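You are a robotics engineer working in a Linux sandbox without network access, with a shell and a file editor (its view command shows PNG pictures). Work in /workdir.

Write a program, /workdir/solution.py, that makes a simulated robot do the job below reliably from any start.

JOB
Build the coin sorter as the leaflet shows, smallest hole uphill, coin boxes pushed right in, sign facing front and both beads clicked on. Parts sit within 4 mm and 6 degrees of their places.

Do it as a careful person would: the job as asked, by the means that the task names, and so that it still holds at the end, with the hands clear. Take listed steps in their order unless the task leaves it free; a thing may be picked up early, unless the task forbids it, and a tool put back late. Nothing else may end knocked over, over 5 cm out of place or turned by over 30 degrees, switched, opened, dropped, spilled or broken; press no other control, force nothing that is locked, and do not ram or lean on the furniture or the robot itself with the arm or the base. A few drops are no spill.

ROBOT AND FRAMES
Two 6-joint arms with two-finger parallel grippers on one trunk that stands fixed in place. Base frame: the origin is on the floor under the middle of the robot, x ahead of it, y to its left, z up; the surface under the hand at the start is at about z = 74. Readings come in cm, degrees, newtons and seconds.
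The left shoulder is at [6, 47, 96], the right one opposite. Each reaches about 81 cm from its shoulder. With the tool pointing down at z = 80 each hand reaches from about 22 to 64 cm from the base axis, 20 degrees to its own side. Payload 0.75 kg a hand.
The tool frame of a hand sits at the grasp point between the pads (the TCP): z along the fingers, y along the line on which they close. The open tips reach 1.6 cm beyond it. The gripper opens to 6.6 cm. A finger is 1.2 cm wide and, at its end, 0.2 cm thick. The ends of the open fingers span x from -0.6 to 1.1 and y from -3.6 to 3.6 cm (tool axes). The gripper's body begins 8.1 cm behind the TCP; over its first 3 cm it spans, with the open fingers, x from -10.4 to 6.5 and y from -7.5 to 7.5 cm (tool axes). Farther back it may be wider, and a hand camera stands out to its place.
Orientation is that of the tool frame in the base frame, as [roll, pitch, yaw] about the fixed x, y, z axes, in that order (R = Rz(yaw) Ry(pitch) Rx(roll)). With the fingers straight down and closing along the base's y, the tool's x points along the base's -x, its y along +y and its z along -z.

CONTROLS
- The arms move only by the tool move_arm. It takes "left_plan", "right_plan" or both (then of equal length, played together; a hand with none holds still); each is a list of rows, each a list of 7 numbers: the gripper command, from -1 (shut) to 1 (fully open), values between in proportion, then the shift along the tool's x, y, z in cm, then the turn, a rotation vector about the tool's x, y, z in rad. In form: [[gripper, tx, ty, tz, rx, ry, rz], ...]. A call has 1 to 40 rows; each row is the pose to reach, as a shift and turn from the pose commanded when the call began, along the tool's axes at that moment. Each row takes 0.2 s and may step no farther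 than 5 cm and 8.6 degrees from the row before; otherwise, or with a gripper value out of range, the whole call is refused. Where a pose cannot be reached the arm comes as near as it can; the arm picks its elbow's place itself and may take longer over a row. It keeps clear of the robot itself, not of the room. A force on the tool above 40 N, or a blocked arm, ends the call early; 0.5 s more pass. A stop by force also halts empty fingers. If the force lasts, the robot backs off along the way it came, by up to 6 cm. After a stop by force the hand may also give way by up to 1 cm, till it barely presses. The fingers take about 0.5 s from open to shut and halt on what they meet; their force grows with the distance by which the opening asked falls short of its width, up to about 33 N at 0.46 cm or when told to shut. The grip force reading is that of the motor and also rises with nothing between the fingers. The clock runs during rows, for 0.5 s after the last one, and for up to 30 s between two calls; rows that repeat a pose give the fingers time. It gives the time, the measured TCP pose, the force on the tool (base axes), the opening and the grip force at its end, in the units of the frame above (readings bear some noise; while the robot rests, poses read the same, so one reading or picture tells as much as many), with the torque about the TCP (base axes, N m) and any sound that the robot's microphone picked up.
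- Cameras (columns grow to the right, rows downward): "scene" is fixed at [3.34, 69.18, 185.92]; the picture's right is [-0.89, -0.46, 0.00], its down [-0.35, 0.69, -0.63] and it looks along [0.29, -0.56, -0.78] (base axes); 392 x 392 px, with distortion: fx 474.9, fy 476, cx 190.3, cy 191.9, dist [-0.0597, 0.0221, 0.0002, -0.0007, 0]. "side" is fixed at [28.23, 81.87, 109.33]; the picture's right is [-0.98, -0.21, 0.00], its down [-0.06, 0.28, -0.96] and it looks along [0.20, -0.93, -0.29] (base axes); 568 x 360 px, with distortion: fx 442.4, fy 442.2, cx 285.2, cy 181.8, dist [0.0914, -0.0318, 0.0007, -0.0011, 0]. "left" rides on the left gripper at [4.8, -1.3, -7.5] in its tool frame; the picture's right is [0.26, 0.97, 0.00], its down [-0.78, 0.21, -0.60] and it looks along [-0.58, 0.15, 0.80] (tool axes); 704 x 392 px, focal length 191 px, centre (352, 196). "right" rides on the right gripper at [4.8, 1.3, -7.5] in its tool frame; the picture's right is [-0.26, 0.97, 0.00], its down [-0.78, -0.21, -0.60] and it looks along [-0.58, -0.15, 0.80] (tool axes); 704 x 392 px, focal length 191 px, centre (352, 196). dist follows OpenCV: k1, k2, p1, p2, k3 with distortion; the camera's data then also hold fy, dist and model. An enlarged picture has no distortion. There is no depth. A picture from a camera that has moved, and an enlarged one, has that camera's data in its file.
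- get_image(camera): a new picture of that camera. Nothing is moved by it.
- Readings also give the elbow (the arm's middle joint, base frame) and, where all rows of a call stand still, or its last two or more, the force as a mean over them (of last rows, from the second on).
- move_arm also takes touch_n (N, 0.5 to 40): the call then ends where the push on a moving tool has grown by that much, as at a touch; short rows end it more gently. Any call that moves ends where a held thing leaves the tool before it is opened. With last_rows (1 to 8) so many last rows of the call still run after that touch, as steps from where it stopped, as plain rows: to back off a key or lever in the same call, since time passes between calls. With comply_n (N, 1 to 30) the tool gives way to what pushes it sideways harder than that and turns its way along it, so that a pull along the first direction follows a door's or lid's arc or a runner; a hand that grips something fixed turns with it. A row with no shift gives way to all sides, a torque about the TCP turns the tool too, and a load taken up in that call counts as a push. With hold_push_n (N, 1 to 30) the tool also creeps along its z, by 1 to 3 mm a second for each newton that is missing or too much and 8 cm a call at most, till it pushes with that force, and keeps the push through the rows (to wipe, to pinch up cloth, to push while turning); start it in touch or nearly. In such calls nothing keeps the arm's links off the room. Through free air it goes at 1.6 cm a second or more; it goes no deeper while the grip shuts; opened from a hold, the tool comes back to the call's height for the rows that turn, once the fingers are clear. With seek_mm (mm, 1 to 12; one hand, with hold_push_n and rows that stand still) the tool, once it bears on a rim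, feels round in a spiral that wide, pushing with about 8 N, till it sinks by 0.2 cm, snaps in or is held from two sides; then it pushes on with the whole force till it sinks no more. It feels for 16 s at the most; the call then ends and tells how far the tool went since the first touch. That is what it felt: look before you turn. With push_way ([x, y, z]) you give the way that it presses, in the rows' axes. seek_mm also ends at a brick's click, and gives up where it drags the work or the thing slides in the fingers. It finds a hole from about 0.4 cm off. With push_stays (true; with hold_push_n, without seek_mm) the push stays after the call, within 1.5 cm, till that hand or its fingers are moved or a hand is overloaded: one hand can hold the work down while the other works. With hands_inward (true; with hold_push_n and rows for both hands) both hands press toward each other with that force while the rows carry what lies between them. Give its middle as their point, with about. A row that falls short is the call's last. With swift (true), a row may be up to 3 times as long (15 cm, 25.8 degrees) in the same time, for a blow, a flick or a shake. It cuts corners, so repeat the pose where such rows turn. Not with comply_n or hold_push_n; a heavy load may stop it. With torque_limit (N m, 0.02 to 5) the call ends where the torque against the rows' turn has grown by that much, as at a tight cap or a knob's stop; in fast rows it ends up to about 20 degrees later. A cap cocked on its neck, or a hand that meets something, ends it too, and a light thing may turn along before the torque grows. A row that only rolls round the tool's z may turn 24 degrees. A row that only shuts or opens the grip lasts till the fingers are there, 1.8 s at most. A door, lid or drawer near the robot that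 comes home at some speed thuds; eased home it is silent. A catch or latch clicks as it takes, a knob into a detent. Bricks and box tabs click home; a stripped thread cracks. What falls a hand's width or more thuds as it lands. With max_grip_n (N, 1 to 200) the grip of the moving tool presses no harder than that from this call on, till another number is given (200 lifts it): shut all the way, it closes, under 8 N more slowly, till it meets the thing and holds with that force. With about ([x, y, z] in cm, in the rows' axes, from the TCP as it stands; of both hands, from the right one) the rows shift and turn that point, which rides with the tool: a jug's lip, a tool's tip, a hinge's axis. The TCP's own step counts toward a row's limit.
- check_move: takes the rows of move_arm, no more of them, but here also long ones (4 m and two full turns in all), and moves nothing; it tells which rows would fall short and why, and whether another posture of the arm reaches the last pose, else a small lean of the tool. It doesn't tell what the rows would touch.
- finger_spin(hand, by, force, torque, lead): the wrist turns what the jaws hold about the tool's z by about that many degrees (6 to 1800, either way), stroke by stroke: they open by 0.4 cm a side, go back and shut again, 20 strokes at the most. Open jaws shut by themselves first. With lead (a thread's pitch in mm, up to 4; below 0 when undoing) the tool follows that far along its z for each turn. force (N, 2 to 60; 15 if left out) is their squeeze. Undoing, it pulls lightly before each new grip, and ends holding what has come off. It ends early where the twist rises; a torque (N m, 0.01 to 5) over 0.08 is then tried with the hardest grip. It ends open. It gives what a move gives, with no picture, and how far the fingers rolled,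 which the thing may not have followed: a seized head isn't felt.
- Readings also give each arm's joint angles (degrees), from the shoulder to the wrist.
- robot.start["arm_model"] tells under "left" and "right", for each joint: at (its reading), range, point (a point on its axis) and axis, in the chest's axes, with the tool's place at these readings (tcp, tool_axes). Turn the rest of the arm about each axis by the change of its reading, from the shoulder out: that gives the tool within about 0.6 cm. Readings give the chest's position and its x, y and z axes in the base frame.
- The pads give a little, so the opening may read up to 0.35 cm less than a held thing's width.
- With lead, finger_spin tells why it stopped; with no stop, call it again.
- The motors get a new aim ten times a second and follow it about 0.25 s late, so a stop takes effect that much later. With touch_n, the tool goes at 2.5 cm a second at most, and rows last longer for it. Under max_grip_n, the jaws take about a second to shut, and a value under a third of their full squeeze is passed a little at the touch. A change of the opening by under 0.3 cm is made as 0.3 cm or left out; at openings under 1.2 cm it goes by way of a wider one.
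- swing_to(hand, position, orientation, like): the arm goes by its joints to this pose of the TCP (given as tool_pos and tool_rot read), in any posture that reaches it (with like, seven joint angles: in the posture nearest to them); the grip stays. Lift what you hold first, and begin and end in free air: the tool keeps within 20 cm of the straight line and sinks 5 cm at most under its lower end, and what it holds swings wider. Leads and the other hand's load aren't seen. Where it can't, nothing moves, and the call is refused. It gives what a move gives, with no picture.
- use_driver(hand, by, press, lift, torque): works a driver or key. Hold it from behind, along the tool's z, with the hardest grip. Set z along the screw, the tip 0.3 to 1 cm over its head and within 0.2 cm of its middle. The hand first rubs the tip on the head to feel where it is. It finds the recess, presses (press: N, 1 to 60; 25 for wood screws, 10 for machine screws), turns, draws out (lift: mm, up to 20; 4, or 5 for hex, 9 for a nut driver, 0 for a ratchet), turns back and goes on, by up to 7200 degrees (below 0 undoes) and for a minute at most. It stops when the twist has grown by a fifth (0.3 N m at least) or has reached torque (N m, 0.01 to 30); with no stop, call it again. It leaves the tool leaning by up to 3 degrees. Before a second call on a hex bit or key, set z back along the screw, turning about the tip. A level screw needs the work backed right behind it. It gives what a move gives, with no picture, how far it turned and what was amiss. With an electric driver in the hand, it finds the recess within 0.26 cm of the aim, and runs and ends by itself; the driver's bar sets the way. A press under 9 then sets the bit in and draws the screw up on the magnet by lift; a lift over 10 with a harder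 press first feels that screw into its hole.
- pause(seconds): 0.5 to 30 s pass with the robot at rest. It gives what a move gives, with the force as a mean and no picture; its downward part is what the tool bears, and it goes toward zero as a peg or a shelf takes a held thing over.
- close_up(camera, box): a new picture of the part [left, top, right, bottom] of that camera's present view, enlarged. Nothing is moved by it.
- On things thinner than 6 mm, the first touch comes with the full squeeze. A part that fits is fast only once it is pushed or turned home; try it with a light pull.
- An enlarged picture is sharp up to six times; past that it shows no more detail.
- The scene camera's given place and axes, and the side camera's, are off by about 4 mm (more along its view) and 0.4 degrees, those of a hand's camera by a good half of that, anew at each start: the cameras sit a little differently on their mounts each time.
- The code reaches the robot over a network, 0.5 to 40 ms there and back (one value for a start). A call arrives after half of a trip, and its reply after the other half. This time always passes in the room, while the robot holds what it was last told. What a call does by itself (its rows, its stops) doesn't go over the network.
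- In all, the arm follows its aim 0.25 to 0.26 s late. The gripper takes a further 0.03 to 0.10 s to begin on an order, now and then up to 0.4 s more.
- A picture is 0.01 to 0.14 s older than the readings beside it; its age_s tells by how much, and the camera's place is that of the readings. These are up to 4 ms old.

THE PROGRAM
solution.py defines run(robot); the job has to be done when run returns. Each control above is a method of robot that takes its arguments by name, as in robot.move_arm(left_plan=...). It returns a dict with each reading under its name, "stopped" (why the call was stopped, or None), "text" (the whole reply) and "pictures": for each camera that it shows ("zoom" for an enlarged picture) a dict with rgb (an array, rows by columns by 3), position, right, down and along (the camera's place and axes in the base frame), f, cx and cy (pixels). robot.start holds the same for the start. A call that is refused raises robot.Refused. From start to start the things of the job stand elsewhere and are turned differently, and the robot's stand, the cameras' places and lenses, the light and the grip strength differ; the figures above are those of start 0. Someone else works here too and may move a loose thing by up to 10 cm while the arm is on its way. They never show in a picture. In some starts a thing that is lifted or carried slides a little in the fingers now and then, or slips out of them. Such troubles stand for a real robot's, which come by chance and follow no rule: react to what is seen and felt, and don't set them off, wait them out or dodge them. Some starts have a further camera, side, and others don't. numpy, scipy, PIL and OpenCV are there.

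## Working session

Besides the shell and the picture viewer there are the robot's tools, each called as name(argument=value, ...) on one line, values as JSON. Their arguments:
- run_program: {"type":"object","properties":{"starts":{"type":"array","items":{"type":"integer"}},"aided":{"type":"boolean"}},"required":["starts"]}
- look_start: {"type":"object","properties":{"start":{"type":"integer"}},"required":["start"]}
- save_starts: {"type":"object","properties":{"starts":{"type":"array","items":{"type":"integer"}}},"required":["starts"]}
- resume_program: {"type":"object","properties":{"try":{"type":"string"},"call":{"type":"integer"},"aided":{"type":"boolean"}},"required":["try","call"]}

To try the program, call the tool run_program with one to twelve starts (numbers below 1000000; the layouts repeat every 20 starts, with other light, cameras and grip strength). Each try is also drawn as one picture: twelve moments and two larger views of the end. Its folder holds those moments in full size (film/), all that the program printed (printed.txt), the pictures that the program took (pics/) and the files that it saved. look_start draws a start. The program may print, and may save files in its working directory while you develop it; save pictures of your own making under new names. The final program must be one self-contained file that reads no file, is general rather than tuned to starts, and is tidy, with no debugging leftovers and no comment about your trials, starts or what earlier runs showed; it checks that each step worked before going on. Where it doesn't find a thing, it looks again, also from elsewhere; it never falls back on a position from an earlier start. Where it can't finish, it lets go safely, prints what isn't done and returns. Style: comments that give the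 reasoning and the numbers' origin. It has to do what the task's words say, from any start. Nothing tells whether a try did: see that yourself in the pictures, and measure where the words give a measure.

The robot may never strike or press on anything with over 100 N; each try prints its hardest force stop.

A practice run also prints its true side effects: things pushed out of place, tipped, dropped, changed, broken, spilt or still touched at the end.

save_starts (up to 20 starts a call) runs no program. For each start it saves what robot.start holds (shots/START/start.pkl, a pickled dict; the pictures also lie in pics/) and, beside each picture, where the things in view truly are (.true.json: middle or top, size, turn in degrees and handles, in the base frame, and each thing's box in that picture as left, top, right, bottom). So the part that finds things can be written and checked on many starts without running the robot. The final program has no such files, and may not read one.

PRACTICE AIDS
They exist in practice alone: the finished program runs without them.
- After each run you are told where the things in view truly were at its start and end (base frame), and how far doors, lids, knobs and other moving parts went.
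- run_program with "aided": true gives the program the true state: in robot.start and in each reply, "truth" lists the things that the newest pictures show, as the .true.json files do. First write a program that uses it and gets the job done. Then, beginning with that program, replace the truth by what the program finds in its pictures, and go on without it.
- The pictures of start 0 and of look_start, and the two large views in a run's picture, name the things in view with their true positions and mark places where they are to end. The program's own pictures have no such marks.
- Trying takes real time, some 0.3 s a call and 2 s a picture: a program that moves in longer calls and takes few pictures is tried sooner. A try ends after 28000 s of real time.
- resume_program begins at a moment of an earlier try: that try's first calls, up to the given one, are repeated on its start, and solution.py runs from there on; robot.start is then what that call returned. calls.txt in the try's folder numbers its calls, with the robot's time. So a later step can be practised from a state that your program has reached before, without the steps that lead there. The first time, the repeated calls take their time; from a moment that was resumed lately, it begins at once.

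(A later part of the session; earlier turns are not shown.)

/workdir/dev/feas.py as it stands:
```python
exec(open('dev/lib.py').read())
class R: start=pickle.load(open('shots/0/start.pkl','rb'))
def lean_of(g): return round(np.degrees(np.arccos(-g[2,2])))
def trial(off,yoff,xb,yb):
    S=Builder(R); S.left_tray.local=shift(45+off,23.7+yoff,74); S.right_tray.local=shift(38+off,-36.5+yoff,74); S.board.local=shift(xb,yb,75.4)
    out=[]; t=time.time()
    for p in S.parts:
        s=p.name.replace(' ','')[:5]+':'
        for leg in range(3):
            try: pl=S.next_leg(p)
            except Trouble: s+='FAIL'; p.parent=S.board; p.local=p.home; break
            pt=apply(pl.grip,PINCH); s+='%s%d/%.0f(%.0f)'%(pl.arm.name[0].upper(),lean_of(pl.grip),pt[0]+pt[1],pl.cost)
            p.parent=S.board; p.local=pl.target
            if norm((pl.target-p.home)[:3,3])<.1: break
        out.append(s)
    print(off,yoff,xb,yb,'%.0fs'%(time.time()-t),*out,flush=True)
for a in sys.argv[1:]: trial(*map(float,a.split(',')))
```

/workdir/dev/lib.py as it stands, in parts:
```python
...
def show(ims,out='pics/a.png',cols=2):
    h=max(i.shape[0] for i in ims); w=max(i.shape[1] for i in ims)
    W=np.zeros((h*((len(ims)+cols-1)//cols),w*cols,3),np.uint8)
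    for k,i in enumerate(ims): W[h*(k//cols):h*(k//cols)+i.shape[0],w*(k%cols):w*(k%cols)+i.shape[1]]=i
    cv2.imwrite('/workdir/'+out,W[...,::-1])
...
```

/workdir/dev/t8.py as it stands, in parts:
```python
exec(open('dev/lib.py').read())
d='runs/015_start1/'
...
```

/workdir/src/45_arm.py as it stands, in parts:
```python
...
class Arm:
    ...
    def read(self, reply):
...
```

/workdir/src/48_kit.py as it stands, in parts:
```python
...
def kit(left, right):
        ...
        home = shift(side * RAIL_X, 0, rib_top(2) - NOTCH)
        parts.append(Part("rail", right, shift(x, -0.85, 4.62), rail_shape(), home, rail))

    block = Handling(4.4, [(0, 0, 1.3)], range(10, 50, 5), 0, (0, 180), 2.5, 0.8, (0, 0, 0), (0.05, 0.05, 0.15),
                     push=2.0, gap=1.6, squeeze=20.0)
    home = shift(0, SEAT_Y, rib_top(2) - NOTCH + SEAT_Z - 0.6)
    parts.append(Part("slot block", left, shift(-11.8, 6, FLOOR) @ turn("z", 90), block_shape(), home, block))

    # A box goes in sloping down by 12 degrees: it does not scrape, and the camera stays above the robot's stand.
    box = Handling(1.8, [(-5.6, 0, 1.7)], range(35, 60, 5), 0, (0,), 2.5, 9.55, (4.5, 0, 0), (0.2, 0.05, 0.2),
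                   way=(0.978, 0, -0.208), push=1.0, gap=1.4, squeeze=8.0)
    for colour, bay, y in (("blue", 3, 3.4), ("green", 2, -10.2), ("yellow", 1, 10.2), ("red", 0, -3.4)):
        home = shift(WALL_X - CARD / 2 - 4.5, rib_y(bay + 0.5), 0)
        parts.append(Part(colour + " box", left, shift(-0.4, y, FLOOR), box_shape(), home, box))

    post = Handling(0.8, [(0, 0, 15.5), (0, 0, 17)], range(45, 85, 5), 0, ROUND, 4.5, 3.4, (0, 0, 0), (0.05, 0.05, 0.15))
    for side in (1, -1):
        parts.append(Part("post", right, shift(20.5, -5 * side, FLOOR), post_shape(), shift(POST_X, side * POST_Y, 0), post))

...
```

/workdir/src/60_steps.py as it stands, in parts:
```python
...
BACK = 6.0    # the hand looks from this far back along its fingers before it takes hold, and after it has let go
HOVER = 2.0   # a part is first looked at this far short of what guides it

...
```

View /workdir/pics/a.png

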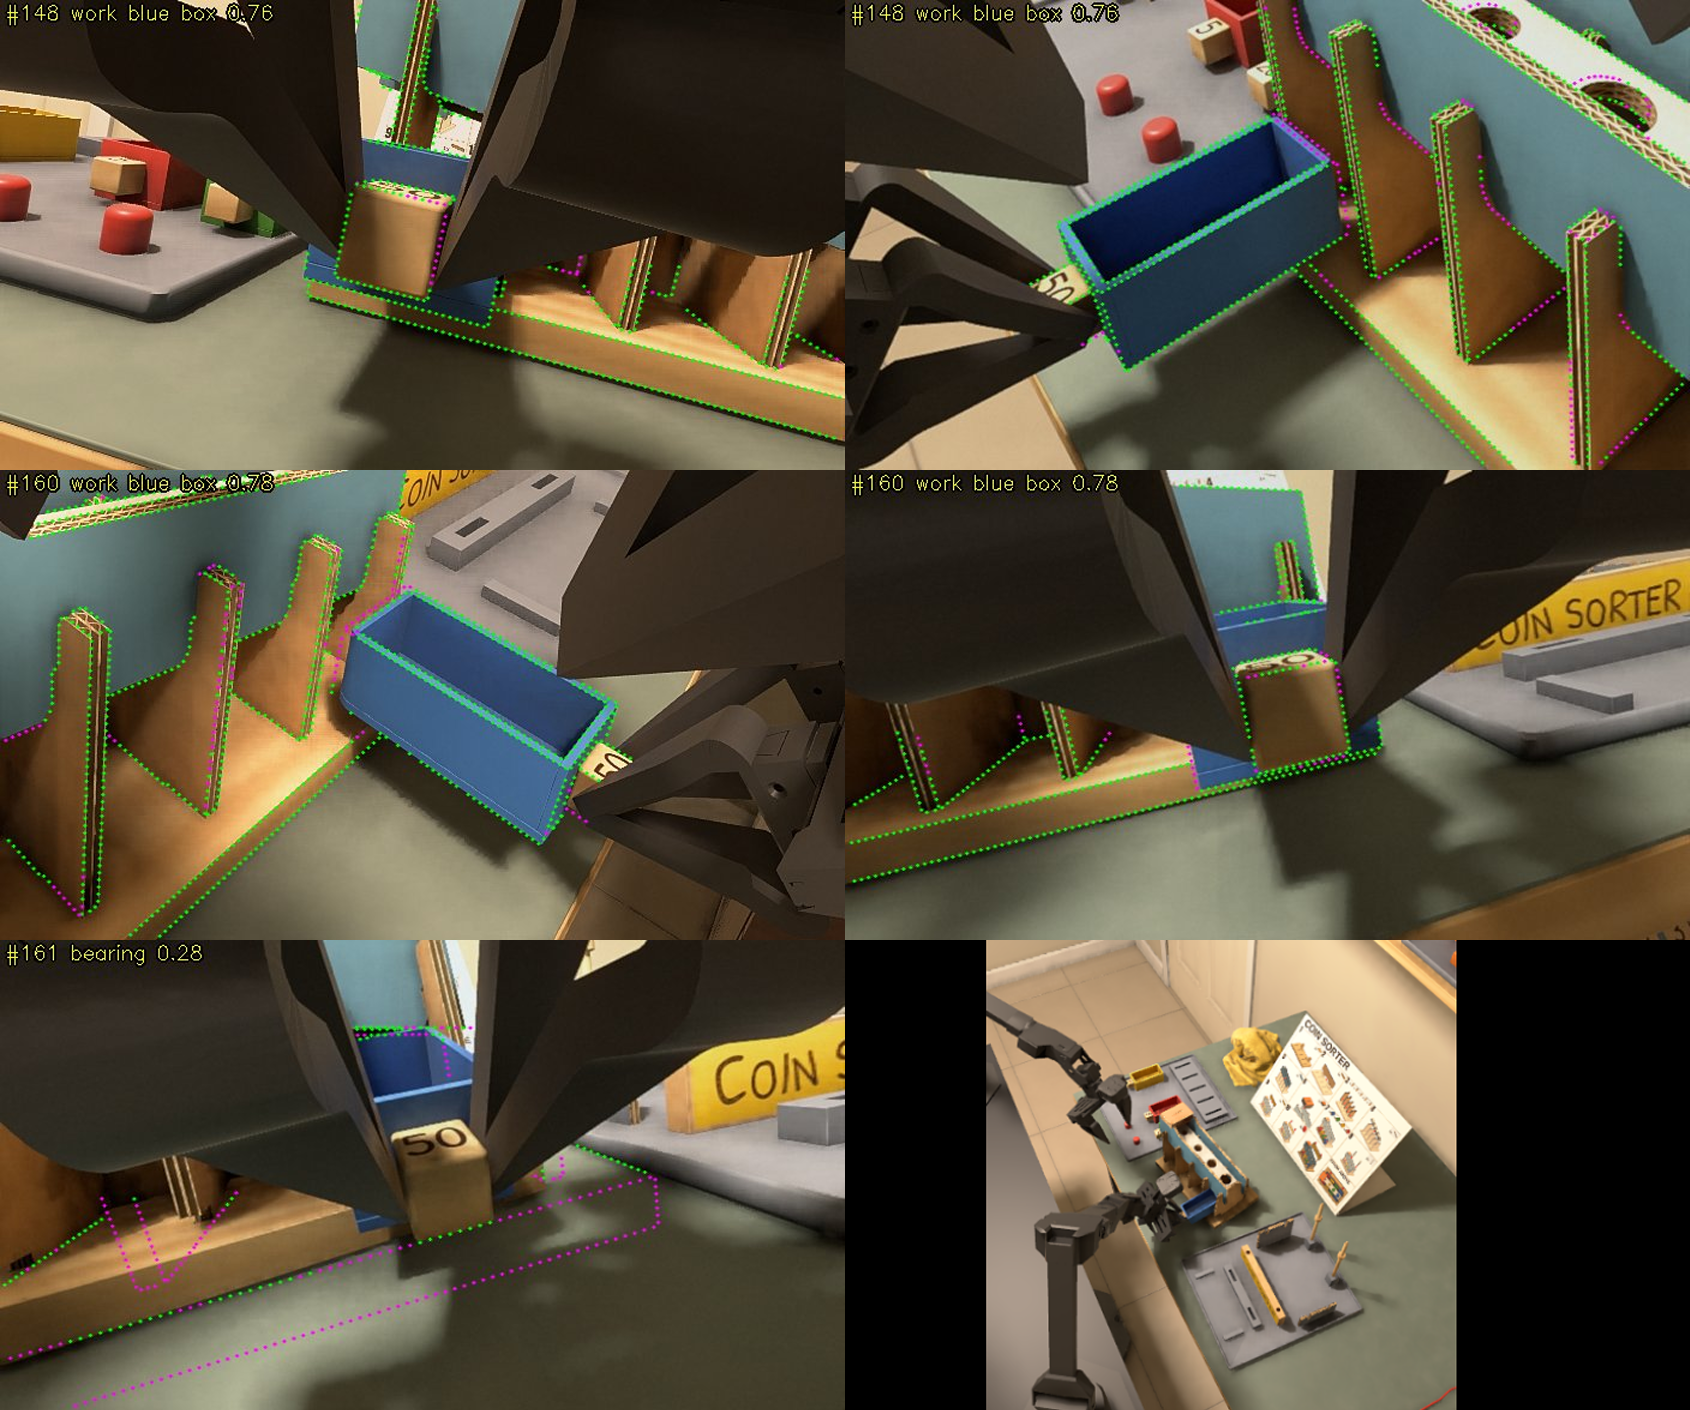

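```bash
cd /workdir && python3 - <<'EOF'
def sub(f,a,b):
    s=open(f).read(); assert s.count(a)==1,(f,a,s.count(a)); open(f,'w').write(s.replace(a,b))
sub('src/48_kit.py','''    # A box goes in sloping down by 12 degrees: it does not scrape, and the camera stays above the robot's stand.
''','''    # A box starts 4.5 mm above the board, which is half of the room that the rail leaves over the lowest bay.
''')
sub('src/48_kit.py','2.5, 9.55, (4.5, 0, 0), (0.2, 0.05, 0.2)','2.5, 9.35, (4.5, 0, 0), (0.2, 0.05, 0.15)')
sub('src/48_kit.py','way=(0.978, 0, -0.208)','way=(0.999, 0, -0.048)')
sub('src/48_kit.py','range(35, 60, 5), 0, (0,), 2.5, 9.35','range(30, 60, 5), 0, (0,), 2.5, 9.35')
sub('src/60_steps.py','HOVER = 2.0 ','HOVER = 1.4 ')
EOF
sed -i 's/print(off,yoff,xb,yb,.*/print(off,yoff,xb,yb,*out[9:],flush=True)/' dev/feas.py
python3 dev/feas.py 0,0,47.5,-6 0,0,48.5,-6 0,0,49.5,-6 0,0,50.5,-6 10,0,48.5,-6 10,0,49.5,-6 > /tmp/a &
python3 dev/feas.py -5,-10,47.5,-16 -5,-10,48.5,-16 -5,-10,49.5,-16 -5,0,48.5,-6  -5,0,49.5,-6 5,-5,49.5,-11; wait; cat /tmp/a
```

```text
-5.0 -10.0 47.5 -16.0 slotb:R45/0(13) blueb:FAIL green:R35/-6(3) yello:FAIL redbo:FAIL post:R45/0(0) post:R45/0(0) sign:R40/-2(3) bead:R50/0(3) bead:R45/0(3)
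-5.0 -10.0 48.5 -16.0 slotb:R45/0(13) blueb:FAIL green:R35/-6(3) yello:FAIL redbo:FAIL post:R45/0(0) post:R45/0(0) sign:R45/-2(3) bead:R50/0(3) bead:R45/0(3)
-5.0 -10.0 49.5 -16.0 slotb:R45/0(13) blueb:FAIL green:R35/-6(3) yello:FAIL redbo:FAIL post:R45/0(0) post:R45/0(0) sign:R50/-2(4) bead:R50/0(3) bead:R45/0(3)
-5.0 0.0 48.5 -6.0 slotb:L35/0(3) blueb:L35/-6(3)R45/-6(5) green:L35/-6(3)R45/-6(5) yello:L35/-6(5) redbo:L35/-6(3) post:R45/0(2) post:R45/0(0) sign:R50/-2(6) bead:R50/0(3) bead:L45/0(4)
-5.0 0.0 49.5 -6.0 slotb:L40/0(3) blueb:L35/-6(3)R50/-6(4) green:L35/-6(3)R50/-6(4) yello:L35/-6(6) redbo:L35/-6(3) post:R45/0(3) post:R45/0(0) sign:R50/-4(7) bead:R50/0(3) bead:L45/0(4)
5.0 -5.0 49.5 -11.0 slotb:L40/0(6) blueb:L50/-6(3)R50/-6(4) green:L50/-6(3)R50/-6(4) yello:L50/-6(3)R50/-6(4) redbo:L50/-6(3) post:R45/0(0) post:R45/0(0) sign:R50/-2(5) bead:R50/0(3) bead:R50/0(6)
0.0 0.0 47.5 -6.0 slotb:L35/0(3) blueb:L35/-6(3)R35/-6(6) green:L35/-6(3)R35/-6(6) yello:L40/-6(5) redbo:L35/-6(3) post:R45/0(1) post:R45/0(0) sign:R50/-2(5) bead:R50/0(4) bead:L45/0(4)
0.0 0.0 48.5 -6.0 slotb:L35/0(3) blueb:L45/-6(3)R45/-6(5) green:L40/-6(3)R45/-6(5) yello:L40/-6(4) redbo:L40/-6(3) post:R45/0(2) post:R45/0(0) sign:R50/-2(6) bead:R50/0(4) bead:L45/0(4)
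0.0 0.0 49.5 -6.0 slotb:L40/0(3) blueb:L45/-6(3)R50/-6(4) green:L40/-6(3)R50/-6(4) yello:L40/-6(5) redbo:L40/-6(3) post:R45/0(3) post:R45/0(0) sign:R50/-4(7) bead:R50/0(4) bead:L45/0(4)
0.0 0.0 50.5 -6.0 slotb:L40/0(3) blueb:L45/-6(3)R55/-6(5) green:L40/-6(3)R55/-6(5) yello:L40/-6(5) redbo:L40/-6(3) post:R55/0(4) post:R45/0(0) sign:R50/-4(8) bead:R50/0(4) bead:L50/0(5)
10.0 0.0 48.5 -6.0 slotb:L35/0(3) blueb:L50/-6(3)R45/-6(5) green:L55/-6(9)R45/-6(5) yello:L50/-6(4) redbo:L45/-6(3) post:R45/0(2) post:R45/0(0) sign:R50/-2(6) bead:L50/0(6)R50/0(3) bead:L50/0(3)
10.0 0.0 49.5 -6.0 slotb:L40/0(3) blueb:L50/-6(3)R50/-6(4) green:L50/-6(4)R50/-6(4) yello:L50/-6(4) redbo:L45/-6(3) post:R45/0(3) post:R45/0(0) sign:R50/-4(7) bead:L50/0(6)R50/0(3) bead:L50/0(4)
```

```bash
cd /workdir
cat > dev/m_box.py <<'EOF'
exec(open('dev/lib.py').read())
d='runs/019_start1/'
fs=sorted(glob.glob(d+'pics/*_zoom.png')+glob.glob(d+'pics/*_left.png')+glob.glob(d+'pics/*_right.png'))
ims=[]
for f in fs[-22:]:
    im=cv2.imread(f)[::-1,::-1,::-1].copy(); im=cv2.resize(im,(440,245)); cv2.putText(im,f.split('/')[-1],(4,14),0,.5,(255,255,0)); ims.append(im)
show(ims,cols=4)
EOF
python3 dev/m_box.py
```

```text
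(no output)
```

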